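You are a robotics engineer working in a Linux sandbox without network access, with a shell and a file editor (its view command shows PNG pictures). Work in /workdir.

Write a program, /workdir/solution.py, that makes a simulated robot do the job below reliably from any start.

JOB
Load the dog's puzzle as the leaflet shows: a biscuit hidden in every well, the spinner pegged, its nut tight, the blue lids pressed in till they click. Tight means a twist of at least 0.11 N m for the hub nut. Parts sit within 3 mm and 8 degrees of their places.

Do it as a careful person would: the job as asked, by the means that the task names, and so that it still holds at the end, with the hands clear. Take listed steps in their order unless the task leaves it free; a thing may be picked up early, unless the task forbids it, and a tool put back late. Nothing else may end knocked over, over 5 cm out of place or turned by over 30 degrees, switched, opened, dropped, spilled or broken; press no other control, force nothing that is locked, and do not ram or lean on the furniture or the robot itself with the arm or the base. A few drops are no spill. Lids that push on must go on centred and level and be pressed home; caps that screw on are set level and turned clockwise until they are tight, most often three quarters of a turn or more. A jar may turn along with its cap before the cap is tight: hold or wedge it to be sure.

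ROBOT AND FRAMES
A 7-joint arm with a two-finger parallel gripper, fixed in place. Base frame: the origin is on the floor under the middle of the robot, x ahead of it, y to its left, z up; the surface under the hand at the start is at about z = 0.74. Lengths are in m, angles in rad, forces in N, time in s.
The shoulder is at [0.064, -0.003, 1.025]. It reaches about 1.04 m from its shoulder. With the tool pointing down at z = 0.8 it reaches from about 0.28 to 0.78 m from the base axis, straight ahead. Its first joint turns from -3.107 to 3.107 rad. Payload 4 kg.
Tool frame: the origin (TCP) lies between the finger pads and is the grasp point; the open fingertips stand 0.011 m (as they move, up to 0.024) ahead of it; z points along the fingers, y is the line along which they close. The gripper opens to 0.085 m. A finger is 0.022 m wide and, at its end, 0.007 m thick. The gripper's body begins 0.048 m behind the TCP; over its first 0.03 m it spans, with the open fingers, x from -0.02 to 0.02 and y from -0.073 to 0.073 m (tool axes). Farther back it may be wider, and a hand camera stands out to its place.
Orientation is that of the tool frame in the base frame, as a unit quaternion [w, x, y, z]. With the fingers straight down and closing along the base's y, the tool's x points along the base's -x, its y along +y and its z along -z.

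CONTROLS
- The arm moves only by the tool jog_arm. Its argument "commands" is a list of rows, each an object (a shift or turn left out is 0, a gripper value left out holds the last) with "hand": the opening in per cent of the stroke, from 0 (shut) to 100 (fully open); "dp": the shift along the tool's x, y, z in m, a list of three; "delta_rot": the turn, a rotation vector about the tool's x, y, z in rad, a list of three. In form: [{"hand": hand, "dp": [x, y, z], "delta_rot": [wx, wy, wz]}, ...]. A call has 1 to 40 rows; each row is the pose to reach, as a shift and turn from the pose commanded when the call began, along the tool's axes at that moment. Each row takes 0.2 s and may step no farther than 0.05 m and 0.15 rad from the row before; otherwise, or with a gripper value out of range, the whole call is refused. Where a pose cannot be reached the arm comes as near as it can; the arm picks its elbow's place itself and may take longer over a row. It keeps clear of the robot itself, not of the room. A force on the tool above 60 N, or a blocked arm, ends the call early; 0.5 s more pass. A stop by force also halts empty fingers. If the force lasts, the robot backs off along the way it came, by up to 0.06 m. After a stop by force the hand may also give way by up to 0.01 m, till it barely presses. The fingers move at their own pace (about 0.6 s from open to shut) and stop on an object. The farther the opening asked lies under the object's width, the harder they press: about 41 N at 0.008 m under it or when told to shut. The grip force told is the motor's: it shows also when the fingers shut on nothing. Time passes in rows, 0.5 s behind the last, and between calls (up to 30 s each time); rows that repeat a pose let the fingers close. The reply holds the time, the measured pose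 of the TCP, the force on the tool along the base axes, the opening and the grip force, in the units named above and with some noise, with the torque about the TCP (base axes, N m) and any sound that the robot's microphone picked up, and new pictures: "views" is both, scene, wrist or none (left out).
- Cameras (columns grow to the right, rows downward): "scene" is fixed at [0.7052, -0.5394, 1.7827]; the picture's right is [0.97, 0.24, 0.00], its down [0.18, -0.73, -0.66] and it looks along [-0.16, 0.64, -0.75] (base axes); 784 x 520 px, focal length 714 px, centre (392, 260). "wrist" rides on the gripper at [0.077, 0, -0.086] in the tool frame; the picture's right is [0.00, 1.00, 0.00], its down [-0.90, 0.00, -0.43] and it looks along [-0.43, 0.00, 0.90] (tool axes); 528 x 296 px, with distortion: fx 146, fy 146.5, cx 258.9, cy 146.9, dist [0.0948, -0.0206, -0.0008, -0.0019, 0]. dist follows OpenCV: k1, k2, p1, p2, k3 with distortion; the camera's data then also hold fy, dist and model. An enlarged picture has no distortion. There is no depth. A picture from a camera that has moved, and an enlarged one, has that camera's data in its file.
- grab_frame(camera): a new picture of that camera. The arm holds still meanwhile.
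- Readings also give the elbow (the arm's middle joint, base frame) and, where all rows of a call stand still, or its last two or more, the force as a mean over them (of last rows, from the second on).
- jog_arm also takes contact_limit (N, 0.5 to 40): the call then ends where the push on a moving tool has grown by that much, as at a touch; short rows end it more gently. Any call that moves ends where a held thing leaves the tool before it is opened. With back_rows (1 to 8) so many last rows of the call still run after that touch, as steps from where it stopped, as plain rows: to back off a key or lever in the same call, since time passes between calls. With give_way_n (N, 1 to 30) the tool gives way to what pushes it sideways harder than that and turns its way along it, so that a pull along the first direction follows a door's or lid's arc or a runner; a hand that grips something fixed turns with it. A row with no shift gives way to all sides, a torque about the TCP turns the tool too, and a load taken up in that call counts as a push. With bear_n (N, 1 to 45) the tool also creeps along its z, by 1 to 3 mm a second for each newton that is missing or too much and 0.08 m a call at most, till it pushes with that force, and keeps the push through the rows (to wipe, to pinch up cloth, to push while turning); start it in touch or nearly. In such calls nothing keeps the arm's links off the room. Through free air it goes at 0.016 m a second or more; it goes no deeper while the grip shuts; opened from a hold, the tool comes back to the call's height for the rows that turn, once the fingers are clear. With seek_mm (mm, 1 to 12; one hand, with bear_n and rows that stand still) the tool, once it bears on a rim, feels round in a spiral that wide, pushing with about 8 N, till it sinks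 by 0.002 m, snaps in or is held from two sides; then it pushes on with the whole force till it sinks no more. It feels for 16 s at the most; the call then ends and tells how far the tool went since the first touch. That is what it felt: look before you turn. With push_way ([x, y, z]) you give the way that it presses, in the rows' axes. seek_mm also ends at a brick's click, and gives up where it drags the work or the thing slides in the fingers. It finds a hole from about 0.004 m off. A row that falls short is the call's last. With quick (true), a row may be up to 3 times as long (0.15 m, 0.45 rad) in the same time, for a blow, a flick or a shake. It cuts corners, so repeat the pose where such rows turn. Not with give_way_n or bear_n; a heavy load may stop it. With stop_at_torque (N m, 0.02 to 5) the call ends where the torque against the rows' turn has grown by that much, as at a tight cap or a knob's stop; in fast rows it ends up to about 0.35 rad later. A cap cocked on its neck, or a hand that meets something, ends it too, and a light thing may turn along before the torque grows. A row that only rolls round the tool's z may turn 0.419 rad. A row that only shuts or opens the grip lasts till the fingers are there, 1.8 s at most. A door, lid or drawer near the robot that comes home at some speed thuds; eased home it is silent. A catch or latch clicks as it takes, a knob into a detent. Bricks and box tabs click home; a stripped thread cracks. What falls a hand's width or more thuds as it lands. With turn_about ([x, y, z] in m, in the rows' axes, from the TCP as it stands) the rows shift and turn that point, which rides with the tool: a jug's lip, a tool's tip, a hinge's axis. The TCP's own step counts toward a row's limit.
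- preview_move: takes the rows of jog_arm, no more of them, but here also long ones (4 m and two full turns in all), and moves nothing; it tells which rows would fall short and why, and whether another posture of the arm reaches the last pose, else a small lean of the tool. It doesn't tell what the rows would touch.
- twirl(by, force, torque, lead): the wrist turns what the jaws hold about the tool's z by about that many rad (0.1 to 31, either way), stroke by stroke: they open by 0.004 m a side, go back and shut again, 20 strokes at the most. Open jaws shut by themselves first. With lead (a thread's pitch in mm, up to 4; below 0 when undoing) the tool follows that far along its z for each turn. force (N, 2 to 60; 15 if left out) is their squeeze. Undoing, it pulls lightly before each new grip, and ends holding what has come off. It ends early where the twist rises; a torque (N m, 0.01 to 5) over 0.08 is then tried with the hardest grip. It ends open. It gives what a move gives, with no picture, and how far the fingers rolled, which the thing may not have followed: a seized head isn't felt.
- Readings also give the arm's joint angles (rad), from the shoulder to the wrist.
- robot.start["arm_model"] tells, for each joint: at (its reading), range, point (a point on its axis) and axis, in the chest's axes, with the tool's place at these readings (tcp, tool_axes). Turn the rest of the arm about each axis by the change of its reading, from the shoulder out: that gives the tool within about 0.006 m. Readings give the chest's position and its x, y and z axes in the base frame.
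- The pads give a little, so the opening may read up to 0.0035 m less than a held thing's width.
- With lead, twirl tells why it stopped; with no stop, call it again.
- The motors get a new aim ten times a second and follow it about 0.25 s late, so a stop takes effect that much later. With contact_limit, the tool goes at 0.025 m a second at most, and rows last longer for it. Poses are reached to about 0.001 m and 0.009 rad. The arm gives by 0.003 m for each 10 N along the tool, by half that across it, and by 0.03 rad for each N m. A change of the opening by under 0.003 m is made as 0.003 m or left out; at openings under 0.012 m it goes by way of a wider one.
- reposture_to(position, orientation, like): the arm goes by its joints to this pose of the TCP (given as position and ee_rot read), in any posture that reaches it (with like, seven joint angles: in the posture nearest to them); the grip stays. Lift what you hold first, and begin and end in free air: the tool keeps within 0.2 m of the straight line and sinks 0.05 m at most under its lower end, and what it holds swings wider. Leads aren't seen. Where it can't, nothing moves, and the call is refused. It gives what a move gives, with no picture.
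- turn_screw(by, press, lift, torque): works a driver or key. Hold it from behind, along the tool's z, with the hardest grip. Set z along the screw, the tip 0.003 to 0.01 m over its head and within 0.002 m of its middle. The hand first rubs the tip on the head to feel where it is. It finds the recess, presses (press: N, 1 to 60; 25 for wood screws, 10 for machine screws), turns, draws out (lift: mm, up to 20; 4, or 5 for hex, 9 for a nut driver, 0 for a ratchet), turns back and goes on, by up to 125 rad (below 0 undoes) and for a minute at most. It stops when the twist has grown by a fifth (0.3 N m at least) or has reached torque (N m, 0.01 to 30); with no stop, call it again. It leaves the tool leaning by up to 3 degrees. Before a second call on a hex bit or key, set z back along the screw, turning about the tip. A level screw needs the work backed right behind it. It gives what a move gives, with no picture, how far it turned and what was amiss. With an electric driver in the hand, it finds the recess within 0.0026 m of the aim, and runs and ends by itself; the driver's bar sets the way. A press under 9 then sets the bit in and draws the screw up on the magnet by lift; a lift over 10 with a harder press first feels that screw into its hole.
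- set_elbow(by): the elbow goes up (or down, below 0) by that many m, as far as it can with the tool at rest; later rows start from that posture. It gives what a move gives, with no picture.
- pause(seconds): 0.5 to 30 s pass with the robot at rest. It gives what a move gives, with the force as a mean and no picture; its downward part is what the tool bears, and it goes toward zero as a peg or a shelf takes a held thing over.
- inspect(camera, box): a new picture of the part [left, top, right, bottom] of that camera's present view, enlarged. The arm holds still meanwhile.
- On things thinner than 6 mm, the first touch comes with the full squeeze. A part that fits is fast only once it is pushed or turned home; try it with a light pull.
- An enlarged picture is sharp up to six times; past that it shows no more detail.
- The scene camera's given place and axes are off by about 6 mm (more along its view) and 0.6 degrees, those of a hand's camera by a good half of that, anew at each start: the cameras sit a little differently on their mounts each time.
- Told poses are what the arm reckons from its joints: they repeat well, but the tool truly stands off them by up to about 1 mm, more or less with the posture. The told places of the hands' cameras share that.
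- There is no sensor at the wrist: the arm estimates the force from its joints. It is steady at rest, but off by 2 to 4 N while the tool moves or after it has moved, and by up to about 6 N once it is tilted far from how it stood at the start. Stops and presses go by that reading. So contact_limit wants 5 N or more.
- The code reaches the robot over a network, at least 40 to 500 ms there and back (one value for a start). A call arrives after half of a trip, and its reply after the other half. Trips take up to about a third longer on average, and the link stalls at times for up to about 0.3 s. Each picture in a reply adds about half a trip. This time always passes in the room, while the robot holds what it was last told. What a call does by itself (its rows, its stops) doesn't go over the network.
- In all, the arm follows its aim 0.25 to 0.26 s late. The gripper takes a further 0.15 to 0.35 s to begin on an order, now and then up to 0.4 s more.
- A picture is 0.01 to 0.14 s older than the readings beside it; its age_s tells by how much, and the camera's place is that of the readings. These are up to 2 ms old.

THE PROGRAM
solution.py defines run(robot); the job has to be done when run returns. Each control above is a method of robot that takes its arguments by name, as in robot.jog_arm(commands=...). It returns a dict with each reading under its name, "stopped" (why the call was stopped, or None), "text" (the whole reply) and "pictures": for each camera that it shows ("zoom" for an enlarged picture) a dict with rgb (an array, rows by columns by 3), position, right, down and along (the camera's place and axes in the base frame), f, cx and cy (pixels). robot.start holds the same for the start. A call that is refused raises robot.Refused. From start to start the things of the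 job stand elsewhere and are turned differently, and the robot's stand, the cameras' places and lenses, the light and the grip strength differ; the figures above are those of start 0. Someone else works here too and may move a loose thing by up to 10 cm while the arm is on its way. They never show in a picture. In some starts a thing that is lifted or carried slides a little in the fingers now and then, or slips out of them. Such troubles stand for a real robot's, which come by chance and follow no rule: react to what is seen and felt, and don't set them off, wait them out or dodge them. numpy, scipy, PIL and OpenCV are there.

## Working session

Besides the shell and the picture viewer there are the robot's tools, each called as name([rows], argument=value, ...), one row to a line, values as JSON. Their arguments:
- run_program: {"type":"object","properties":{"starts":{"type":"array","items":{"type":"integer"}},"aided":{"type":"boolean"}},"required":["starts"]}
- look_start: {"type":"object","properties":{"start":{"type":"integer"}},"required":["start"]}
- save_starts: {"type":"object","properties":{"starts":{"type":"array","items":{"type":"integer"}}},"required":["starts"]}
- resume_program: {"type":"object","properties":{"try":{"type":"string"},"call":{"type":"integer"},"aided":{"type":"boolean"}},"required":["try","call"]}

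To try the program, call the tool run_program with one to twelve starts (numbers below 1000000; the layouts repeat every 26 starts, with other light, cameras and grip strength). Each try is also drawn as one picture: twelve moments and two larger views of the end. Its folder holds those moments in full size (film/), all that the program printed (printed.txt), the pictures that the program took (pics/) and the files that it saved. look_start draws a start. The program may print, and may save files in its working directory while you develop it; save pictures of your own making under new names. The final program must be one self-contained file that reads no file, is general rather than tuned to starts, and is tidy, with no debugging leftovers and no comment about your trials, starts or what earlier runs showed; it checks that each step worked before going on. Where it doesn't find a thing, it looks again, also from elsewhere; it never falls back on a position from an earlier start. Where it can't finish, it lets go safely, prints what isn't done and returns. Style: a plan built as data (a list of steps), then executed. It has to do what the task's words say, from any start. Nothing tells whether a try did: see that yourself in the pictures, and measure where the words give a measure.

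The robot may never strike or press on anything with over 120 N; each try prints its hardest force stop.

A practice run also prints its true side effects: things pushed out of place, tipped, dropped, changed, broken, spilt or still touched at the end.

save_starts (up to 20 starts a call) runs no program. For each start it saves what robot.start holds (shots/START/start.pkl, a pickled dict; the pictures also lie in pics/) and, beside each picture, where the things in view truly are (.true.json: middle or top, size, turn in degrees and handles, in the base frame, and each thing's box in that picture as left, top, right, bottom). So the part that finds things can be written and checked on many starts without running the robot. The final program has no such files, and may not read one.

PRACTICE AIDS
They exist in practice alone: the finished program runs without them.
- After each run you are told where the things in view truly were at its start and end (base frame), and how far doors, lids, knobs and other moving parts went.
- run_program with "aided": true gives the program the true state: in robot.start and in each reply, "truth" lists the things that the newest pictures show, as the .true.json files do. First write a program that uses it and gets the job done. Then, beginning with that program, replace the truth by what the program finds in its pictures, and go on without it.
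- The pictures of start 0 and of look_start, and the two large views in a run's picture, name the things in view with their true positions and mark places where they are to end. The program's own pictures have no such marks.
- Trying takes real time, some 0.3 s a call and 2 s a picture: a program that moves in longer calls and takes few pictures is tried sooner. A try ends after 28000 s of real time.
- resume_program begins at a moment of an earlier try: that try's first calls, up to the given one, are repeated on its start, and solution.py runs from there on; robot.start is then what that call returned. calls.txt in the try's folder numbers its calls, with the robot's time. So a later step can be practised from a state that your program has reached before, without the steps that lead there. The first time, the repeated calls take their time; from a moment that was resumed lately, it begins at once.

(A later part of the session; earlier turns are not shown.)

run_program(starts=[2,4,6,7,8,9,11,13], aided=true)

```text
start 2: the program ran to its end; ended at 1355 s after 738 calls; force stops 0; side effects: puzzle nut on the floor; picture: runs/021_start2/film.png
truly, at the start (base frame, m): dog puzzle board middle [0.611, 0.322, 0.774], turned -38.0 degrees; dog biscuit middle [0.292, 0.508, 0.747], turned 37.0 degrees; dog biscuit middle [0.264, 0.43, 0.752], turned -119.0 degrees; dog biscuit middle [0.324, 0.3, 0.747], turned 44.0 degrees; dog biscuit middle [0.529, 0.205, 0.747], turned 137.0 degrees; dog biscuit middle [0.277, 0.324, 0.747], turned 1.0 degrees; dog biscuit middle [0.376, 0.474, 0.753], turned 126.0 degrees; dog biscuit middle [0.39, 0.415, 0.753], turned 22.0 degrees; spinner lid middle [0.862, 0.212, 0.752], turned -18.0 degrees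; lock peg middle [0.445, 0.224, 0.761], turned 4.0 degrees; square slider middle [0.673, -0.003, 0.755], turned -6.0 degrees; square slider middle [0.733, 0.116, 0.755], turned 43.0 degrees; hub nut middle [0.602, 0.057, 0.748], turned -128.0 degrees; pop lid middle [0.399, 0.272, 0.755], turned -97.0 degrees; pop lid middle [0.502, 0.146, 0.755], turned -29.0 degrees; pop lid middle [0.692, -0.088, 0.755], turned 160.0 degrees
truly, at the end (base frame, m): 
he nut on tight: the nut is not where it was seen
PRINT Not done: screw the nut on tight; put a biscuit into track well 1; put a biscuit into track well 2; cover track well 1 with a slider; cover trac

start 4: the program ran to its end; ended at 2828 s after 1428 calls; force stops 0; side effects: none; picture: runs/021_start4/film.png
truly, at the start (base frame, m): dog puzzle board middle [0.591, 0.298, 0.774], turned -46.0 degrees; dog biscuit middle [0.644, 0.413, 0.747], turned 78.0 degrees; dog biscuit middle [0.202, 0.416, 0.747], turned -165.0 degrees; dog biscuit middle [0.419, 0.394, 0.752], turned -24.0 degrees; dog biscuit middle [0.406, 0.287, 0.747], turned 126.0 degrees; dog biscuit middle [0.316, 0.508, 0.747], turned -165.0 degrees; dog biscuit middle [0.515, 0.547, 0.747], turned 167.0 degrees; dog biscuit middle [0.295, 0.297, 0.747], turned -101.0 degrees; spinner lid middle [0.814, 0.16, 0.752], turned 142.0 degrees; lock peg middle [0.582, 0.031, 0.761], turned -24.0 degrees; square slider middle [0.701, 0.087, 0.755], turned -80.0 degrees; square slider middle [0.589, 0.109, 0.755], turned -40.0 degrees; hub nut middle [0.483, 0.129, 0.748], turned 111.0 degrees; pop lid middle [0.356, 0.267, 0.755], turned 50.0 degrees; pop lid middle [0.435, 0.164, 0.755], turned -48.0 degrees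; pop lid middle [0.538, 0.157, 0.755], turned 156.0 degrees
truly, at the end (base frame, m): dog puzzle board middle [0.588, 0.297, 0.774], turned -44.0 degrees; dog biscuit middle [0.406, 0.287, 0.747], turned 48.0 degrees; dog biscuit middle [0.202, 0.416, 0.747], turned -165.0 degrees; dog biscuit middle [0.419, 0.394, 0.752], turned -24.0 degrees; dog biscuit middle [0.512, 0.371, 0.764], turned 80.0 degrees; dog biscuit middle [0.316, 0.508, 0.747], turned -165.0 degrees; dog biscuit middle [0.562, 0.49, 0.747], turned 166.0 degrees; dog biscuit middle [0.565, 0.324, 0.768], turned -67.0 degrees; spinner lid middle [0.286, 0.294, 0.755], turned -153.0 degrees; lock peg middle [0.582, 0.031, 0.761], turned -24.0 degrees; square slider middle [0.701, 0.087, 0.755], turned -80.0 degrees; square slider middle [0.589, 0.109, 0.755], turned -40.0 degrees; hub nut middle [0.483, 0.129, 0.748], turned 111.0 degrees; pop lid middle [0.355, 0.266, 0.756], turned 49.0 degrees; pop lid middle [0.435, 0.164, 0.755], turned -48.0 degrees; pop lid middle [0.538, 0.157, 0.755], turned 156.0 degrees
e spinner on its stud: the spinner does not go in
PRINT Not done: put the spinner on its stud; line the spinner up; peg the spinner; screw the nut on tight; put a biscuit into track well 1; put a bisc

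start 6: the program ran to its end; ended at 1539 s after 736 calls; force stops 0; side effects: none; picture: runs/021_start6/film.png
truly, at the start (base frame, m): dog puzzle board middle [0.591, 0.384, 0.774], turned -40.0 degrees; dog biscuit middle [0.398, 0.596, 0.753], turned -88.0 degrees; dog biscuit middle [0.391, 0.682, 0.747], turned -78.0 degrees; dog biscuit middle [0.408, 0.363, 0.747], turned 94.0 degrees; dog biscuit middle [0.258, 0.459, 0.751], turned -39.0 degrees; dog biscuit middle [0.376, 0.274, 0.747], turned -41.0 degrees; dog biscuit middle [0.354, 0.635, 0.747], turned 175.0 degrees; dog biscuit middle [0.344, 0.489, 0.753], turned -75.0 degrees; spinner lid middle [0.816, 0.19, 0.752], turned -166.0 degrees; lock peg middle [0.502, 0.194, 0.761], turned -102.0 degrees; square slider middle [0.536, 0.241, 0.755], turned 38.0 degrees; square slider middle [0.47, 0.282, 0.755], turned -108.0 degrees; hub nut middle [0.627, 0.156, 0.748], turned 89.0 degrees; pop lid middle [0.427, 0.218, 0.755], turned 78.0 degrees; pop lid middle [0.347, 0.339, 0.755], turned 125.0 degrees; pop lid middle [0.547, 0.118, 0.755], turned -44.0 degrees
truly, at the end (base frame, m): dog puzzle board middle [0.591, 0.384, 0.774], turned -40.0 degrees; dog biscuit middle [0.398, 0.596, 0.753], turned -88.0 degrees; dog biscuit middle [0.391, 0.682, 0.747], turned -78.0 degrees; dog biscuit middle [0.408, 0.363, 0.747], turned 94.0 degrees; dog biscuit middle [0.258, 0.459, 0.751], turned -39.0 degrees; dog biscuit middle [0.498, 0.51, 0.747], turned 105.0 degrees; spinner lid middle [0.536, 0.43, 0.787], turned -41.0 degrees; lock peg middle [0.512, 0.402, 0.779], turned 165.0 degrees; square slider middle [0.536, 0.241, 0.755], turned 38.0 degrees; square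 slider middle [0.471, 0.286, 0.756], turned -110.0 degrees; hub nut middle [0.547, 0.397, 0.793], turned 119.0 degrees; pop lid middle [0.422, 0.213, 0.756], turned 77.0 degrees; pop lid middle [0.347, 0.339, 0.755], turned 125.0 degrees; pop lid middle [0.547, 0.118, 0.755], turned -44.0 degrees; serving slate middle [0.375, 0.516, 0.743], turned -45.0 degrees
he nut on tight: the nut is not where it was seen
PRINT Not done: screw the nut on tight; put a biscuit into track well 1; put a biscuit into track well 2; cover track well 1 with a slider; cover trac

start 7: the program ran to its end; ended at 2633 s after 1158 calls; force stops 0; side effects: none; picture: runs/021_start7/film.png
truly, at the start (base frame, m): dog puzzle board middle [0.657, 0.093, 0.774], turned -82.0 degrees; dog biscuit middle [0.423, 0.405, 0.747], turned -125.0 degrees; dog biscuit middle [0.426, 0.349, 0.747], turned 138.0 degrees; dog biscuit middle [0.612, 0.305, 0.753], turned 51.0 degrees; dog biscuit middle [0.735, 0.388, 0.747], turned -112.0 degrees; dog biscuit middle [0.743, 0.318, 0.747], turned -143.0 degrees; dog biscuit middle [0.543, 0.442, 0.747], turned -159.0 degrees; dog biscuit middle [0.438, 0.235, 0.747], turned 169.0 degrees; spinner lid middle [0.705, -0.216, 0.752], turned 1.0 degrees; lock peg middle [0.499, -0.094, 0.761], turned 95.0 degrees; square slider middle [0.481, 0.011, 0.755], turned -127.0 degrees; square slider middle [0.457, -0.147, 0.755], turned 161.0 degrees; hub nut middle [0.523, 0.136, 0.748], turned 14.0 degrees; pop lid middle [0.505, 0.23, 0.755], turned -177.0 degrees; pop lid middle [0.455, 0.128, 0.755], turned 153.0 degrees; pop lid middle [0.801, -0.103, 0.755], turned 110.0 degrees
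truly, at the end (base frame, m): dog puzzle board middle [0.657, 0.093, 0.774], turned -82.0 degrees; dog biscuit middle [0.713, -0.004, 0.756], turned -22.0 degrees; dog biscuit middle [0.72, 0.481, 0.747], turned 131.0 degrees; dog biscuit middle [0.62, 0.07, 0.756], turned 149.0 degrees; dog biscuit middle [0.627, 0.024, 0.756], turned 126.0 degrees; spinner lid middle [0.647, 0.164, 0.787], turned -81.0 degrees; lock peg middle [0.61, 0.159, 0.779], turned 95.0 degrees; square slider middle [0.481, 0.011, 0.755], turned -127.0 degrees; square slider middle [0.701, 0.074, 0.782], turned 98.0 degrees; hub nut middle [0.647, 0.164, 0.808], turned -99.0 degrees; pop lid middle [0.505, 0.23, 0.755], turned -177.0 degrees; pop lid middle [0.455, 0.128, 0.755], turned 153.0 degrees; pop lid middle [0.801, -0.103, 0.755], turned 110.0 degrees; serving slate middle [0.58, 0.35, 0.743], turned -90.0 degrees; garden room light switch middle [0.58, 0.484, 1.206], turned to 25.0 degrees (shut -25.0, open 25.0); leaflet middle [0.891, 0.199, 0.873], turned -94.0 degrees
truly, parts that move: garden room light switch turns from -25 (shut) to 25 (open) degrees: 25 at the start, 25 to 25 on the way, 25 at the end
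 lid well 3: the biscuit is not where it was seen
PRINT Not done: put a biscuit into lid well 3; press blue lid 1 in; press blue lid 2 in; press blue lid 3 in; check again: peg the spinner; check agai

start 8: the program ran to its end; ended at 2617 s after 1204 calls; force stops 0; side effects: none; picture: runs/021_start8/film.png
truly, at the start (base frame, m): dog puzzle board middle [0.461, 0.363, 0.774], turned -41.0 degrees; dog biscuit middle [0.375, 0.577, 0.747], turned 46.0 degrees; dog biscuit middle [0.264, 0.321, 0.747], turned -166.0 degrees; dog biscuit middle [0.21, 0.342, 0.747], turned 73.0 degrees; dog biscuit middle [0.046, 0.47, 0.747], turned 56.0 degrees; dog biscuit middle [0.256, 0.443, 0.752], turned -177.0 degrees; dog biscuit middle [0.238, 0.649, 0.747], turned 13.0 degrees; dog biscuit middle [0.188, 0.405, 0.753], turned -149.0 degrees; spinner lid middle [0.711, 0.203, 0.752], turned -135.0 degrees; lock peg middle [0.5, 0.092, 0.761], turned 138.0 degrees; square slider middle [0.559, 0.069, 0.755], turned 130.0 degrees; square slider middle [0.538, -0.009, 0.755], turned 36.0 degrees; hub nut middle [0.339, 0.166, 0.748], turned -150.0 degrees; pop lid middle [0.266, 0.242, 0.755], turned -125.0 degrees; pop lid middle [0.419, 0.218, 0.755], turned -51.0 degrees; pop lid middle [0.451, 0.141, 0.755], turned -142.0 degrees
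truly, at the end (base frame, m): dog puzzle board middle [0.46, 0.363, 0.774], turned -41.0 degrees; dog biscuit middle [0.448, 0.318, 0.76], turned 95.0 degrees; dog biscuit middle [0.566, 0.325, 0.756], turned 73.0 degrees; dog biscuit middle [0.376, 0.576, 0.747], turned 71.0 degrees; dog biscuit middle [0.446, 0.329, 0.776], turned 135.0 degrees; spinner lid middle [0.405, 0.41, 0.787], turned -39.0 degrees; lock peg middle [0.381, 0.381, 0.779], turned -81.0 degrees; square slider middle [0.506, 0.378, 0.782], turned 49.0 degrees; square slider middle [0.538, -0.009, 0.755], turned 36.0 degrees; hub nut middle [0.406, 0.41, 0.808], turned -108.0 degrees; pop lid middle [0.258, 0.249, 0.756], turned -122.0 degrees; pop lid middle [0.419, 0.218, 0.755], turned -51.0 degrees; pop lid middle [0.451, 0.141, 0.755], turned -142.0 degrees; serving slate middle [0.23, 0.513, 0.743], turned -46.0 degrees; leaflet middle [0.613, 0.574, 0.873], turned -50.0 degrees
scuit into lid well 1: the biscuit does not go in
PRINT Not done: put a biscuit into lid well 1; put a biscuit into lid well 2; put a biscuit into lid well 3; press blue lid 1 in; press blue lid 2 in;

start 9: the program ran to its end; ended at 993 s after 576 calls; force stops 0; side effects: puzzle peg on the floor; picture: runs/021_start9/film.png
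truly, at the start (base frame, m): dog puzzle board middle [0.689, 0.138, 0.774], turned -87.0 degrees; dog biscuit middle [0.68, 0.464, 0.753], turned 154.0 degrees; dog biscuit middle [0.691, 0.514, 0.747], turned -170.0 degrees; dog biscuit middle [0.574, 0.456, 0.753], turned -166.0 degrees; dog biscuit middle [0.781, 0.32, 0.752], turned 73.0 degrees; dog biscuit middle [0.636, 0.352, 0.753], turned 67.0 degrees; dog biscuit middle [0.463, 0.487, 0.747], turned 27.0 degrees; dog biscuit middle [0.79, 0.456, 0.751], turned 159.0 degrees; spinner lid middle [0.748, -0.121, 0.752], turned -52.0 degrees; lock peg middle [0.485, -0.132, 0.761], turned -49.0 degrees; square slider middle [0.545, 0.105, 0.755], turned -9.0 degrees; square slider middle [0.576, -0.086, 0.755], turned -84.0 degrees; hub nut middle [0.63, -0.215, 0.748], turned -151.0 degrees; pop lid middle [0.504, 0.326, 0.755], turned 40.0 degrees; pop lid middle [0.498, -0.003, 0.755], turned -105.0 degrees; pop lid middle [0.478, 0.092, 0.755], turned -29.0 degrees
truly, at the end (base frame, m): dog puzzle board middle [0.689, 0.138, 0.774], turned -87.0 degrees; dog biscuit middle [0.68, 0.464, 0.753], turned 154.0 degrees; dog biscuit middle [0.691, 0.514, 0.747], turned -170.0 degrees; dog biscuit middle [0.781, 0.32, 0.752], turned 73.0 degrees; dog biscuit middle [0.463, 0.487, 0.747], turned 27.0 degrees; dog biscuit middle [0.79, 0.456, 0.751], turned 159.0 degrees; spinner lid middle [0.686, 0.21, 0.787], turned -86.0 degrees; square slider middle [0.545, 0.104, 0.756], turned -6.0 degrees; square slider middle [0.576, -0.086, 0.755], turned -84.0 degrees; hub nut middle [0.63, -0.215, 0.748], turned -151.0 degrees; pop lid middle [0.504, 0.326, 0.755], turned 40.0 degrees; pop lid middle [0.498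, -0.003, 0.755], turned -105.0 degrees; pop lid middle [0.478, 0.092, 0.755], turned -29.0 degrees
 seen
PRINT peg the spinner: no peg is to be seen
PRINT Not done: peg the spinner; screw the nut on tight; put a biscuit into track well 1; put a biscuit into track well 2; cover track well 1 with a s

start 11: the program ran to its end; ended at 1102 s after 660 calls; force stops 0; side effects: none; picture: runs/021_start11/film.png
truly, at the start (base frame, m): dog puzzle board middle [0.254, -0.597, 0.774], turned -131.0 degrees; dog biscuit middle [0.307, -0.227, 0.747], turned -80.0 degrees; dog biscuit middle [0.311, -0.373, 0.747], turned -114.0 degrees; dog biscuit middle [0.43, -0.218, 0.747], turned -59.0 degrees; dog biscuit middle [0.232, -0.382, 0.747], turned 64.0 degrees; dog biscuit middle [0.527, -0.361, 0.752], turned -83.0 degrees; dog biscuit middle [0.162, -0.357, 0.747], turned -170.0 degrees; dog biscuit middle [0.279, -0.295, 0.751], turned 68.0 degrees; spinner lid middle [0.102, -0.788, 0.752], turned -154.0 degrees; lock peg middle [0.019, -0.575, 0.761], turned -72.0 degrees; square slider middle [-0.021, -0.615, 0.755], turned 148.0 degrees; square slider middle [0.041, -0.501, 0.755], turned 11.0 degrees; hub nut middle [0.179, -0.483, 0.748], turned -31.0 degrees; pop lid middle [0.121, -0.41, 0.755], turned 16.0 degrees; pop lid middle [-0.044, -0.68, 0.755], turned 46.0 degrees; pop lid middle [0.104, -0.557, 0.755], turned 80.0 degrees
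truly, at the end (base frame, m): dog puzzle board middle [0.254, -0.597, 0.774], turned -131.0 degrees; dog biscuit middle [0.311, -0.373, 0.747], turned -114.0 degrees; dog biscuit middle [0.43, -0.218, 0.747], turned -59.0 degrees; dog biscuit middle [0.527, -0.361, 0.752], turned -83.0 degrees; dog biscuit middle [0.162, -0.357, 0.747], turned -170.0 degrees; dog biscuit middle [0.279, -0.295, 0.751], turned 68.0 degrees; spinner lid middle [0.302, -0.543, 0.787], turned -131.0 degrees; lock peg middle [0.192, -0.515, 0.75], turned 57.0 degrees; square slider middle [-0.021, -0.615, 0.755], turned 148.0 degrees; square slider middle [0.041, -0.501, 0.755], turned 11.0 degrees; hub nut middle [0.179, -0.482, 0.748], turned -30.0 degrees; pop lid middle [0.121, -0.41, 0.755], turned 16.0 degrees; pop lid middle [-0.044, -0.68, 0.755], turned 46.0 degrees; pop lid middle [0.104, -0.557, 0.755], turned 80.0 degrees; serving slate middle [0.41, -0.339, 0.743], turned -135.0 degrees; leaflet middle [0.518, -0.675, 0.873], turned -131.0 degrees
 seen
PRINT peg the spinner: no peg is to be seen
PRINT Not done: peg the spinner; screw the nut on tight; put a biscuit into track well 1; put a biscuit into track well 2; cover track well 1 with a s

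start 13: the program ran to its end; ended at 2485 s after 1232 calls; force stops 0; side effects: none; picture: runs/021_start13/film.png
truly, at the start (base frame, m): dog puzzle board middle [0.54, 0.289, 0.774], turned -46.0 degrees; dog biscuit middle [0.462, 0.479, 0.753], turned 25.0 degrees; dog biscuit middle [0.522, 0.125, 0.747], turned -144.0 degrees; dog biscuit middle [0.352, 0.348, 0.751], turned 133.0 degrees; dog biscuit middle [0.313, 0.213, 0.747], turned 124.0 degrees; dog biscuit middle [0.296, 0.456, 0.753], turned 60.0 degrees; dog biscuit middle [0.328, 0.614, 0.747], turned -124.0 degrees; dog biscuit middle [0.382, 0.494, 0.753], turned 131.0 degrees; spinner lid middle [0.762, 0.174, 0.752], turned -29.0 degrees; lock peg middle [0.438, 0.093, 0.761], turned 147.0 degrees; square slider middle [0.723, 0.045, 0.755], turned -142.0 degrees; square slider middle [0.647, -0.056, 0.755], turned -145.0 degrees; hub nut middle [0.676, 0.093, 0.748], turned -75.0 degrees; pop lid middle [0.346, 0.265, 0.755], turned -82.0 degrees; pop lid middle [0.231, 0.302, 0.755], turned 99.0 degrees; pop lid middle [0.47, 0.159, 0.755], turned -51.0 degrees
truly, at the end (base frame, m): dog puzzle board middle [0.54, 0.288, 0.774], turned -45.0 degrees; spinner lid middle [0.489, 0.34, 0.787], turned -46.0 degrees; lock peg middle [0.462, 0.313, 0.779], turned -28.0 degrees; square slider middle [0.642, 0.241, 0.782], turned -136.0 degrees; square slider middle [0.586, 0.299, 0.782], turned -136.0 degrees; hub nut middle [0.489, 0.34, 0.808], turned 68.0 degrees; pop lid middle [0.59, 0.181, 0.782], turned -104.0 degrees; pop lid middle [0.524, 0.247, 0.782], turned 67.0 degrees; pop lid middle [0.557, 0.214, 0.782], turned -50.0 degrees; serving slate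 middle [0.341, 0.438, 0.743], turned -44.0 degrees
he blue lid has slipped out of the fingers
PRINT press blue lid 3 in: the blue lid is not where it was seen
PRINT press blue lid 3 in: the blue lid is not where it was seen
PRINT The puzzle is loaded.
```

```bash
cd /workdir && for s in 2 4 6 7 8 9 11 13; do echo "== $s"; grep -E 'PRINT|CRASH' runs/021_start$s/trace.txt | sed -E 's/^ *PRINT //; s/put a biscuit into //' | cut -c1-90 | uniq -c | awk '{$1=$1};1' | tr '\n' '|' | cut -c1-1500; echo; done; grep -h -E '^ *board ' runs/021_*/trace.txt | awk 'NR%2==0'
```

```text
== 2
1 spinner well 1: the biscuit is not where it was seen|1 HOOK drops the biscuit over the table|1 spinner well 2: the biscuit has slipped out of the fingers|1 HOOK drops the peg over the table|1 peg the spinner: the peg has slipped out of the fingers|1 peg the spinner: the peg is not where it was seen|2 peg the spinner: no peg is to be seen|1 HOOK drops the nut over the table|1 screw the nut on tight: the nut has slipped out of the fingers|5 screw the nut on tight: no nut is to be seen|5 screw the nut on tight: the nut is not where it was seen|3 screw the nut on tight: no nut is to be seen|2 screw the nut on tight: the nut is not where it was seen|1 Not done: screw the nut on tight; track well 1; put a biscuit into track well 2; cover tra|

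== 4
1 HOOK drops the biscuit over the board|1 spinner well 2: the biscuit has slipped out of the fingers|4 spinner well 2: the biscuit is not where it was seen|3 spinner well 2: the biscuit does not go in|1 HOOK drops the spinner over the board|1 put the spinner on its stud: the spinner has slipped out of the fingers|1 put the spinner on its stud: the spinner is not where it was seen|14 put the spinner on its stud: the spinner does not go in|1 Not done: put the spinner on its stud; line the spinner up; peg the spinner; screw the nut|

== 6
1 HOOK drops the biscuit over the board|1 spinner well 2: the biscuit has slipped out of the fingers|1 spinner well 2: the biscuit is not where it was seen|1 HOOK drops the spinner over the table|1 put the spinner on its stud: the spinner has slipped out of the fingers|1 HOOK drops the peg over the table|1 peg the spinner: the peg has slipped out of the fingers|1 peg the spinner: the peg is not where it was seen|1 HOOK drops the nut over the board|1 screw the nut on tight: the nut has slipped out of the fingers|2 screw the nut on tight: the nut is not where it was seen|1 screw the nut on tight: no nut is to be seen|1 screw the nut on tight: the nut is not where it was seen|1 screw the nut on tight: no nut is to be seen|1 screw the nut on tight: the nut is not where it was seen|2 screw the nut on tight: no nut is to be seen|3 screw the nut on tight: the nut is not where it was seen|3 screw the nut on tight: no nut is to be seen|1 screw the nut on tight: the nut is not where it was seen|1 Not done: screw the nut on tight; track well 1; put a biscuit into track well 2; cover tra|

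== 7
1 HOOK drops the biscuit over the table|1 spinner well 2: the biscuit has slipped out of the fingers|2 spinner well 2: the biscuit is not where it was seen|1 HOOK drops the peg over the table|1 peg the spinner: the peg has slipped out of the fingers|1 peg the spinner: no peg is to be seen|1 peg the spinner: the peg is not where it was seen|1 HOOK drops the nut over the table|1 screw the nut on tight: the nut has slipped out of the fingers|7 screw the nut on tight: the nut is not where it was seen|1 HOOK drops the slider over the table|1 cover track well 1 with a slider: the slider has slipped out of the fingers|1 HOOK drops the biscuit over the table|1 lid well 1: the biscuit has slipped out of the fingers|1 lid well 3: the biscuit is not where it was seen|2 lid well 3: no biscuit is to be seen|11 lid well 3: the biscuit is not where it was seen|1 lid well 3: no biscuit is to be seen|1 lid well 3: the biscuit is not where it was seen|1 Not done: lid well 3; press blue lid 1 in; press blue lid 2 in; press blue lid 3 in; check|

== 8
1 HOOK drops the biscuit over the table|1 spinner well 2: the biscuit has slipped out of the fingers|1 put the spinner on its stud: the spinner has slipped out of the fingers|1 HOOK drops the peg over the table|1 peg the spinner: the peg has slipped out of the fingers|1 peg the spinner: the peg is not where it was seen|1 HOOK drops the nut over the table|1 screw the nut on tight: the nut has slipped out of the fingers|1 screw the nut on tight: the nut is not where it was seen|1 HOOK drops the slider over the board|1 cover track well 1 with a slider: the slider has slipped out of the fingers|1 HOOK drops the biscuit over the board|1 lid well 1: the biscuit has slipped out of the fingers|3 lid well 1: the biscuit is not where it was seen|2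 lid well 1: the biscuit is not in its seat|2 lid well 1: the biscuit does not go in|1 lid well 1: the biscuit can not be set in as it is held|7 lid well 1: the biscuit does not go in|1 Not done: lid well 1; put a biscuit into lid well 2; put a biscuit into lid well 3; press|

== 9
1 HOOK drops the biscuit over the board|1 spinner well 2: the biscuit has slipped out of the fingers|1 HOOK drops the peg over the board|1 peg the spinner: the peg has slipped out of the fingers|15 peg the spinner: no peg is to be seen|1 Not done: peg the spinner; screw the nut on tight; track well 1; put a biscuit into track|

== 11
1 HOOK drops the biscuit over the board|1 spinner well 2: the biscuit has slipped out of the fingers|1 HOOK drops the spinner over the board|1 put the spinner on its stud: the spinner has slipped out of the fingers|1 HOOK drops the peg over the board|1 peg the spinner: the peg has slipped out of the fingers|1 peg the spinner: the peg can not be gripped where it lies|2 peg the spinner: no peg is to be seen|1 peg the spinner: the peg can not be gripped where it lies|2 peg the spinner: no peg is to be seen|1 peg the spinner: the peg can not be gripped where it lies|2 peg the spinner: no peg is to be seen|1 peg the spinner: the peg can not be gripped where it lies|2 peg the spinner: no peg is to be seen|1 peg the spinner: the peg can not be gripped where it lies|2 peg the spinner: no peg is to be seen|1 Not done: peg the spinner; screw the nut on tight; track well 1; put a biscuit into track|

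== 13
1 HOOK drops the biscuit over the table|1 spinner well 2: the biscuit has slipped out of the fingers|1 spinner well 2: the biscuit is not where it was seen|1 HOOK drops the spinner over the board|1 put the spinner on its stud: the spinner has slipped out of the fingers|1 HOOK drops the peg over the table|1 peg the spinner: the peg has slipped out of the fingers|1 peg the spinner: the peg is not where it was seen|1 screw the nut on tight: the nut is not where it was seen|1 HOOK drops the nut over the table|1 screw the nut on tight: the nut has slipped out of the fingers|2 screw the nut on tight: the nut is not where it was seen|1 HOOK drops the slider over the board|1 cover track well 1 with a slider: the slider has slipped out of the fingers|1 HOOK drops the biscuit over the table|1 lid well 1: the biscuit has slipped out of the fingers|1 lid well 3: the biscuit is not where it was seen|1 HOOK drops the blue lid over the table|1 press blue lid 2 in: the blue lid has slipped out of the fingers|2 press blue lid 3 in: the blue lid is not where it was seen|1 The puzzle is loaded.|

  board [ 253.3 -597.6  773.8] [  -0.    -0.  -131.3] mount [ 0.3 -1.3  3.6] [ 0.2  0.2 -0.6]
  board [539.7 288.4 773.7] [  0.    0.  -45.6] mount [-1.5  1.5 -3.9] [-0.3  0.1  0.3]
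  board [610.4 322.1 773.7] [  0.    0.  -37.5] mount [-0.8  3.4 -1.7] [-0.1 -0.1 -0.2]
  board [590.6 298.6 773.3] [  0.    0.  -45.8] mount [ 3.   3.9 -0.1] [-0.3  0.2  0.1]
  board [590.5 384.2 773.5] [  0.    0.  -39.7] mount [-2.9 -0.   4.5] [ 0.1 -0.3 -0.2]
  board [657.6  92.6 774.1] [  0.    0.  -81.8] mount [ 2.8 -0.9 -2.5] [-0.  -0.2 -0. ]
  board [461.1 362.7 774. ] [  0.    0.  -40.8] mount [2.9 1.8 2.7] [0.1 0.1 0.3]
  board [689.5 137.5 773.6] [  0.    0.  -87.3] mount [-1.  -2.2 -0.8] [0.  0.3 0.4]
```

```bash
cd /workdir && awk '/HOOK drops the biscuit/{f=1} f{print; n++} n>150{exit}' runs/021_start4/trace.txt | grep -v -E 'fit_board \[|slide \[|^ *pick |lower True|#[0-9]+ (examine|pick|measure_held)' | cut -c1-175
```

```text
  PRINT HOOK drops the biscuit over the board
  lose <biscuit [557.5 323.8 824.5] [  0.1  -0.1 -55.7] 0.87> has slipped out of the fingers
PRINT put a biscuit into spinner well 2: the biscuit has slipped out of the fingers
recover t=169 call=86
place biscuit@(-37, 0) t=171 call=87
      #33 shares [0.976]
    #34 see_seated
  see_seated -> None 
    search_near <biscuit [557.5 323.8 824.5] [  0.1  -0.1 -55.7] 0.87> t=176 call=91
      #35 search_near
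      #36 search_near
        #37 shares [0.982]
        <biscuit [425.2 393.2 751.3] [-121.4   11.   122.3] 0.75> true-est [ 1.2 -0.5  0.7] tilt 31
  choose -> <biscuit [513.6 546.3 739.5] [ 0. -0.  0.] 0.86>
    adopt <biscuit [514.5 546.6 740.3] [-0.  0. -0.] 0.79> true-est [ 0.5  0.4 -0.8] tilt 0
    rejected <biscuit [514.5 546.7 739.7] [-0.  0. -0.] 0.60> colour True true-est [ 47.5 -56.7  -0.2] tilt 0
PRINT put a biscuit into spinner well 2: the biscuit is not where it was seen
recover t=224 call=110
place biscuit@(-37, 0) t=227 call=111
      #41 shares [0.974]
    #42 see_seated
  see_seated -> None 
    search_near <biscuit [514.5 546.6 740.3] [-0.  0. -0.] 0.79> t=232 call=115
      #43 search_near
      #44 search_near
        #45 shares [0.921]
        <biscuit [516.4 378.8 778.5] [-21.1  26.7   7.6] 0.87> true-est [ -2.5  -7.6 -20.7] tilt 0
        <biscuit [562.3 490.  737.4] [-0. -0. -0.] 0.64> true-est [-0.3  0.   2.1] tilt 0
  choose -> <biscuit [516.4 378.8 778.5] [-21.1  26.7   7.6] 0.87>
    rejected <biscuit [517.2 377.1 770.2] [0. 0. 0.] 0.46> colour True true-est [ -0.2  -3.1 -13.7] tilt 0
PRINT put a biscuit into spinner well 2: the biscuit is not where it was seen
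recover t=266 call=129
place biscuit@(-37, 0) t=266 call=129
      #48 shares [0.979]
    #49 see_seated
  see_seated -> None 
    search_near <biscuit [516.4 378.8 778.5] [-21.1  26.7   7.6] 0.87> t=273 call=133
      #50 search_near
      #51 search_near
        #52 shares [0.967]
        <biscuit [570.2 329.  787.3] [  2.1 -22.4   1.1] 0.84> true-est [ -3.3  -4.7 -26.3] tilt 90
        <biscuit [516.9 381.4 784.5] [-0.  0. -0.] 0.81> true-est [  0.1  -7.4 -28. ] tilt 0
        <biscuit [411.5 167.2 745.3] [ 31.  -31.9   1.2] 0.56> true-est [156.2 160.5  17.4] tilt 90
  choose -> <biscuit [570.2 329.  787.3] [  2.1 -22.4   1.1] 0.84>
    rejected <biscuit [567.8 327.1 775.4] [-0. -0. -0.] 0.45> colour True true-est [ -3.8  -3.1 -14.9] tilt 90
PRINT put a biscuit into spinner well 2: the biscuit is not where it was seen
recover t=309 call=147
place biscuit@(-37, 0) t=309 call=147
      #55 shares [0.976]
    #56 see_seated
  see_seated -> None 
    search_near <biscuit [570.2 329.  787.3] [  2.1 -22.4   1.1] 0.84> t=315 call=151
      #57 search_near
      #58 search_near
        #59 shares [0.967]
  choose -> <biscuit [516.9 381.4 784.5] [-0.  0. -0.] 0.81>
    rejected <biscuit [517.3 377.2 771.3] [-0.  0. -0.] 0.42> colour True true-est [ -0.3  -3.2 -14.8] tilt 0
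PRINT put a biscuit into spinner well 2: the biscuit is not where it was seen
recover t=356 call=166
place biscuit@(-37, 0) t=356 call=166
      #62 shares [0.974]
    #63 see_seated
  see_seated -> None 
  choose -> <biscuit [643.3 413.7 739.1] [0. 0. 0.] 0.70>
    adopt <biscuit [643.1 413.7 736.5] [ 0. -0.  0.] 0.72> true-est [ 0.9 -0.7  3. ] tilt 0
    adopt <biscuit [643.7 413.6 739.6] [ 0. -0.  0.] 0.76> true-est [ 0.3 -0.6 -0.1] tilt 0
  held [-3.7  0.2 30.4] [-2.8 -7.9 40.1] gap 0.0235 lean 0.14
  set_in biscuit@(-37, 0) t=395 call=185
    measure_held -> True [-3.7  0.2 30.4] [-2.7 -7.9 40.1] 0.86 true-est [ 0.3 -0.   0.1] tilt 0
      #69 shares [0.987]
      ! 191 jog_arm {'contact_limit': 7} F [-0.6, -2.2, 2.4] gap 0.0235 [-36.1   0.6   5.4] [  0.1  -0.1 -10. ] [S] stopped in row 8: touch
    lower False off [ 1.9 -0.  -6.1] [0.  0.2 0. ] part [-36.1   0.6   5.4] [  0.1  -0.1 -10. ]
  set_in -> False
  set_in biscuit@(-37, 0) t=410 call=192
    measure_held -> True [-3.7  0.2 30.4] [-2.8 -8.  40.1] 0.88 true-est [0.6 0.  0.1] tilt 1
      #71 shares [0.981]
      ! 198 jog_arm {'contact_limit': 7} F [-1.5, -0.7, 1.7] gap 0.0235 [-36.8   0.7   5.5] [ 0.2 -0.1 -9.9] [S] stopped in row 8: touch
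    lower False off [ 1.4 -0.4 -6.4] [ 0.1  0.2 -0.1] part [-36.8   0.7   5.5] [ 0.2 -0.1 -9.9]
  set_in -> False
PRINT put a biscuit into spinner well 2: the biscuit does not go in
recover t=422 call=199
  set_down t=422 call=199
    measure_held -> True [-3.7  0.2 30.3] [-2.8 -8.  40.1] 0.88 true-est [ 0.2 -0.1  0.6] tilt 1
place biscuit@(-37, 0) t=441 call=206
      #73 shares [0.975]
    #74 see_seated
  see_seated -> None 
  choose -> <biscuit [405.7 286.5 739.7] [0. 0. 0.] 1.00>
    adopt <biscuit [405.2 286.5 739.8] [-0.  0.  0.] 0.75> true-est [ 0.8  0.5 -0.3] tilt 0
    adopt <biscuit [405.4 286.5 739.6] [ 0. -0.  0.] 0.77> true-est [ 0.6  0.5 -0.1] tilt 0
  held [-0.1  0.2 27.8] [ 0.1 -0.  39.9] gap 0.0241 lean 0.0
  set_in biscuit@(-37, 0) t=481 call=226
    measure_held -> True [-0.1  0.2 27.7] [ 0.1 -0.  39.9] 0.9 true-est [ 0.1  0.  -0.3] tilt 0
      #80 shares [0.963]
      ! 232 jog_arm {'contact_limit': 7} F [-0.1, -1.8, 1.7] gap 0.0241 [-36.7   0.4   5.5] [ 0.3 -0.2 -0.1] [S] stopped in row 7: touch
    lower False off [ 0.3 -0.1 -6.5] [0.1 0.4 0.1] part [-36.7   0.4   5.5] [ 0.3 -0.2 -0.1]
  set_in -> False
  set_in biscuit@(-37, 0) t=495 call=233
    measure_held -> True [-0.1  0.2 27.7] [ 0.1 -0.1 39.9] 0.87 true-est [0.7 0.5 0.2] tilt 1
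      #82 shares [0.965]
      ! 239 jog_arm {'contact_limit': 7} F [-1.6, -1.1, 2.4] gap 0.0241 [-36.8   0.4   5.7] [ 0.2 -0.  -0. ] [S] stopped in row 8: touch
```

```bash
cd /workdir && grep -n -B3 -A1 -E 'left the tool' runs/0{16,20,21}*/trace.txt | grep -v PRINT | cut -c1-210 | head -50; grep -n -B4 'lose <spinner' runs/021_start8/trace.txt | cut -c1-200
```

```text
runs/016_start0/trace.txt-188-    #67 pick
runs/016_start0/trace.txt-189-  held [ 0.4  0.2 27.1] [-0.  -0.1 70.1] gap 0.024 lean 0.0
runs/016_start0/trace.txt-190-  set_in biscuit@(104.5, 40) t=569 call=242
runs/016_start0/trace.txt:191:    ! 243 reposture_to {} F [2.5, -6.5, -1.8] gap 0.0188 [159.1  68.5  52.8] [  -0.     0.8 -155.7] stopped: the held thing left the tool; the commanded pose is now the measured on
runs/016_start0/trace.txt-193-recover t=570 call=243
--
runs/016_start0/trace.txt-587-    adopt <slider [494.1 254.1 740.1] [-0.  -0.  78.9] 0.83> true-est [-1.1  0.9  0.4] tilt 0
runs/016_start0/trace.txt-588-    lower True off [ 0.  -0.   0.1] [ 0.1  0.  -0. ] part 
runs/016_start0/trace.txt-589-    #178 pick
runs/016_start0/trace.txt:590:    ! 724 jog_arm {} F [-1.7, -3.1, -0.8] gap 0.0096 [-50.1 135.6  17.5] [ -0.    0.1 -60.6] stopped in row 7: the held thing left the tool; the commanded pose is now the measured 
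--
runs/016_start5/trace.txt-37-    measure_held -> True [-0.4  0.2 27.4] [-0.1  0.  40. ] 0.99 true-est [-0.  -0.1 -0.1] tilt 0
runs/016_start5/trace.txt-38-      #25 shares [0.925]
runs/016_start5/trace.txt-39-    fit_board [0.1 0.  0. ] [0. 0. 0.]
runs/016_start5/trace.txt:40:      ! 65 jog_arm {'contact_limit': 7} F [3.0, 0.1, -0.7] gap 0.0189 [-107.3    0.5   -0.8] [ 0.1  0.5 99.8] stopped in row 9: the held thing left the tool; the commanded pose is n
runs/016_start5/trace.txt-41-    lower False off [ 0.6  0.4 -0.2] [0.4 0.1 0.2] part [-107.3    0.5   -0.8] [ 0.1  0.5 99.8]
--
runs/020_start33/trace.txt-70-    adopt <spinner [ 705.  -216.4  739.7] [ 0.  -0.   1.2] 0.86> true-est [-0.   0.4 -0.2] tilt 0
runs/020_start33/trace.txt-71-    lower True off [-0.1  0.2  0.5] [-0.1  0.2  0.1] part 
runs/020_start33/trace.txt-72-    #35 pick
runs/020_start33/trace.txt:73:    ! 103 jog_arm {} F [1.3, -0.2, 0.4] gap 0.022 [313.2   3.6  54.5] [ 0.1 -0.1 83.3] [S] stopped in row 12: the held thing left the tool; the commanded pose is now the measured o
--
runs/020_start35/trace.txt-615-    #222 pick
runs/020_start35/trace.txt-616-  held [ 4.1  0.2 29. ] [ -4.5   8.  -59.6] gap 0.0232 lean 0.15
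runs/020_start35/trace.txt-617-  set_in biscuit@(18, -40) t=1523 call=708
runs/020_start35/trace.txt:618:    ! 709 reposture_to {} F [1.6, -0.5, 0.8] gap 0.0188 [-254.4  -66.2   51. ] [  0.2  -0.2 101.2] [S] stopped: the held thing left the tool; the commanded pose is now the measure
runs/020_start35/trace.txt-620-recover t=1525 call=709
--
runs/020_start38/trace.txt-200-    #70 pick
runs/020_start38/trace.txt-201-  held [-6.8  0.2 40.2] [  6.3  -6.9 -84.1] gap 0.0177 lean 0.15
runs/020_start38/trace.txt-202-  set_in slider@(25.5, 40) t=647 call=249
runs/020_start38/trace.txt:203:    ! 250 reposture_to {} F [0.2, 3.2, 0.1] gap 0.01 [171.9 -22.2  53.4] [  0.2   0.4 160.3] [S] stopped: the held thing left the tool; the commanded pose is now the measured one
runs/020_start38/trace.txt-205-recover t=649 call=250
--
runs/021_start8/trace.txt-100-    adopt <spinner [711.2 203.1 740.1] [  -0.1   -0.  -134.6] 0.79> true-est [-0.2 -0.1 -0.6] tilt 0
runs/021_start8/trace.txt-101-    lower True off [ 0.2 -0.1  0.1] [ 0.1  0.  -0.1] part 
runs/021_start8/trace.txt-102-    #47 pick
runs/021_start8/trace.txt:103:    ! 138 jog_arm {} F [-1.2, 0.4, -1.1] gap 0.0215 [294.1  42.8  24.1] [ -0.1   0.1 -93.8] [S] stopped in row 8: the held thing left the tool; the commanded pose is now the measur
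runs/021_start8/trace.txt-104-    lose <spinner [711.2 203.  798.1] [  -0.     0.1 -134.6] 0.72> has slipped out of the fingers
--
runs/021_start8/trace.txt-668-      #240 measure_held
runs/021_start8/trace.txt-669-      slide [-1.5  1.1  1.5] [ 4.9  5.6 -0. ] 0.88
runs/021_start8/trace.txt-670-    measure_held -> False [ 3.7  0.4 31.1] [  4.  -10.2 -41.3] 0.88 true-est [-0.2  1.1  0.6] tilt 10
runs/021_start8/trace.txt:671:      ! 820 jog_arm {'contact_limit': 14} F [0.1, -1.4, 1.5] gap 0.0177 [-204.6  106.8   12.5] [ 0.1  2.5 82.1] [S] stopped in row 11: the held thing left the tool; the commanded p
runs/021_start8/trace.txt-672-    lower False off [  7.4  -0.3 -46.3] [-0.1 -0.2 -0. ] part [-204.6  106.8   12.5] [ 0.1  2.5 82.1]
100-    adopt <spinner [711.2 203.1 740.1] [  -0.1   -0.  -134.6] 0.79> true-est [-0.2 -0.1 -0.6] tilt 0
101-    lower True off [ 0.2 -0.1  0.1] [ 0.1  0.  -0.1] part 
102-    #47 pick
103-    ! 138 jog_arm {} F [-1.2, 0.4, -1.1] gap 0.0215 [294.1  42.8  24.1] [ -0.1   0.1 -93.8] [S] stopped in row 8: the held thing left the tool; the commanded pose is now the measured one
104:    lose <spinner [711.2 203.  798.1] [  -0.     0.1 -134.6] 0.72> has slipped out of the fingers
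```

```bash
cd /workdir && for s in 6 7; do echo == $s; awk '/HOOK drops the nut/{f=1} f{print; n++} n>175{exit}' runs/021_start$s/trace.txt | grep -v -E 'fit_board \[|slide \[|^ *pick |lower True|#[0-9]+ (pick|measure_held|shares|see_seated)|^recover|^screw_on|see_seated -> None|PRINT screw' | cut -c1-150 | sed 's/^ *//' | head -${N:-52}; done
```

```text
== 6
PRINT HOOK drops the nut over the board
lose <nut [546.3 397.  824.7] [ 0.2  0.1 50.3] 0.85> has slipped out of the fingers
search_near <nut [546.3 397.  824.7] [ 0.2  0.1 50.3] 0.85> t=774 call=362
#107 search_near
#108 search_near
<nut [612.8 323.2 775.2] [25.4 27.3  0.8] 0.63> true-est [-69.6  77.3  11. ] tilt 0
choose -> <nut [612.8 323.2 775.2] [25.4 27.3  0.8] 0.63>
#110 examine
#111 examine
rejected <nut [619.5 308.6 790.3] [  38.3 -175.9    0. ] 0.43> colour False true-est [-72.5  88.4  11.2] tilt 0
search_near <nut [612.8 323.2 775.2] [25.4 27.3  0.8] 0.63> t=816 call=381
#114 search_near
#115 search_near
<nut [653.2 282.8 782.2] [  32.1 -177.1    0. ] 0.75> true-est [-106.2  114.2   19.3] tilt 0
choose -> <nut [653.2 282.8 782.2] [  32.1 -177.1    0. ] 0.75>
#117 examine
rejected <nut [654.4 281.6 765.3] [ 0.  0. 43.] 0.24> colour True true-est [-107.4  115.4   19.2] tilt 0
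search_near <nut [653.2 282.8 782.2] [  32.1 -177.1    0. ] 0.75> t=856 call=398
#120 search_near
#121 search_near
survey [1] t=873 call=406
survey [1] t=926 call=428
<nut [ 845.3 -113.5  741.9] [ 18.8  17.5 -76.6] 0.59> true-est [-298.5  513.9   43.3] tilt 0
choose -> <nut [ 845.3 -113.5  741.9] [ 18.8  17.5 -76.6] 0.59>
#149 examine
rejected <nut [ 845.3 -114.   739.7] [ 0.   0.  -7.4] 0.22> colour True true-est [-298.3  511.    44.8] tilt 0
search_near <nut [ 845.3 -113.5  741.9] [ 18.8  17.5 -76.6] 0.59> t=975 call=454
#152 search_near
#153 search_near
fit_board None
#155 follow_board
survey [1] t=999 call=466
survey [1] t=1036 call=488
<nut [576.2 339.3 782.4] [  51.3 -172.5    0. ] 0.65> true-est [-29.2  57.7  19.1] tilt 0
choose -> <nut [576.2 339.3 782.4] [  51.3 -172.5    0. ] 0.65>
#183 examine
#184 examine
rejected <nut [581.3 333.  770.8] [ -26.6  -45.  -144.8] 0.40> colour False true-est [-35.8  59.   15.5] tilt 0
search_near <nut [576.2 339.3 782.4] [  51.3 -172.5    0. ] 0.65> t=1101 call=518
#187 search_near
#188 search_near
survey [1] t=1119 call=526
survey [1] t=1161 call=548
survey [1] t=1196 call=570
<nut [576.  339.5 782.4] [  49.3 -173.1    0. ] 0.65> true-est [-29.   57.5  19.1] tilt 0
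choose -> <nut [576.  339.5 782.4] [  49.3 -173.1    0. ] 0.65>
#230 examine
#231 examine
rejected <nut [587.5 335.6 766.5] [-10.2 -26.5 -15.2] 0.41> colour False true-est [-37.   59.4  19. ] tilt 0
search_near <nut [576.  339.5 782.4] [  49.3 -173.1    0. ] 0.65> t=1262 call=600
#234 search_near
#235 search_near
== 7
PRINT HOOK drops the nut over the table
! 390 jog_arm {} F [-2.6, -0.8, 1.9] gap 0.0504 [ -39.7 -122.7   94.2] [  8.2 -51.2   5.1]  heard: thud
lose <nut [530.3 114.2 868.3] [-29.3 -47.3 -70.7] 0.79> has slipped out of the fingers
search_near <nut [530.3 114.2 868.3] [-29.3 -47.3 -70.7] 0.79> t=814 call=397
#133 search_near
#134 search_near
<nut [557.3  50.3 757.4] [-15.8 179.3   0. ] 0.91> true-est [-0.3 -0.3 -0.9] tilt 180
<nut [619.8  69.6 782.6] [-17.  179.2  -0. ] 0.68> true-est [-62.8 -19.6 -26.1] tilt 180
choose -> <nut [619.8  69.6 782.6] [-17.  179.2  -0. ] 0.68>
#136 examine
rejected <nut [620.8  69.9 765.8] [-0.  -0.  47.7] 0.26> colour True true-est [-63.8 -19.9 -26.3] tilt 180
search_near <nut [619.8  69.6 782.6] [-17.  179.2  -0. ] 0.68> t=861 call=414
#139 search_near
#140 search_near
<nut [631.9  22.  766.1] [-0.  -0.  -3.1] 0.82> true-est [-74.9  28.  -26.6] tilt 180
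<nut [637.3 -21.2 765.9] [-0.   0.  -9.1] 0.80> true-est [-80.3  71.2 -26.4] tilt 180
<nut [711.5  -4.2 782.8] [-28.3 177.8  -0. ] 0.64> true-est [-154.5   54.2  -26.3] tilt 180
choose -> <nut [637.3 -21.2 765.9] [-0.   0.  -9.1] 0.80>
#142 examine
#143 examine
rejected <nut [636.8 -24.7 780.3] [-38.  175.9  -0. ] 0.37> colour False true-est [-79.8  74.7 -23.8] tilt 180
search_near <nut [637.3 -21.2 765.9] [-0.   0.  -9.1] 0.80> t=906 call=433
#146 search_near
#147 search_near
<nut [629.7  67.5 768.6] [  7.6 -31.4  11.2] 0.87> true-est [-68.4 -16.  -27.8] tilt 180
choose -> <nut [631.9  22.  766.1] [-0.  -0.  -3.1] 0.82>
#149 examine
rejected <nut [632.   21.9 782. ] [  27.5 -177.9    0. ] 0.28> colour False true-est [-75.   28.1 -25.5] tilt 180
search_near <nut [631.9  22.  766.1] [-0.  -0.  -3.1] 0.82> t=938 call=449
#152 search_near
#153 search_near
<nut [638.5 -24.8 766. ] [ 0.  -0.  52.5] 0.80> true-est [-81.5  74.8 -26.5] tilt 180
choose -> <nut [638.5 -24.8 766. ] [ 0.  -0.  52.5] 0.80>
#155 examine
rejected <nut [639.3 -26.1 765.9] [ 0.  -0.  -0.8] 0.19> colour False true-est [-82.3  76.1 -26.4] tilt 180
choose -> <nut [629.7  67.5 768.6] [  7.6 -31.4  11.2] 0.87>
#158 examine
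#159 examine
rejected <nut [624.3  67.  781.4] [-80.2 161.1  -0. ] 0.38> colour False true-est [-67.3 -17.  -24.9] tilt 180
choose -> <nut [711.5  -4.2 782.8] [-28.3 177.8  -0. ] 0.64>
#162 examine
rejected <nut [712.8  -6.5 765.8] [0.  0.  3.2] 0.22> colour True true-est [-155.8   56.5  -26.3] tilt 180
search_near <nut [711.5  -4.2 782.8] [-28.3 177.8  -0. ] 0.64> t=1009 call=484
#165 search_near
#166 search_near
choose -> <nut [557.3  50.3 757.4] [-15.8 179.3   0. ] 0.91>
#168 examine
#169 examine
adopt <nut [557.1  49.6 758. ] [-25.7 178.2   0. ] 0.83> true-est [-0.1  0.4 -1.5] tilt 180
adopt <nut [557.2  50.3 758.1] [  25.9 -173.3    5. ] 0.82> true-est [ 0.4  0.3 -1.7] tilt 180
held [ 0.3 -0.3 14.6] [ 56.9 128.8  15.9] gap 0.0293 lean 0.65
set_down t=1074 call=508
```

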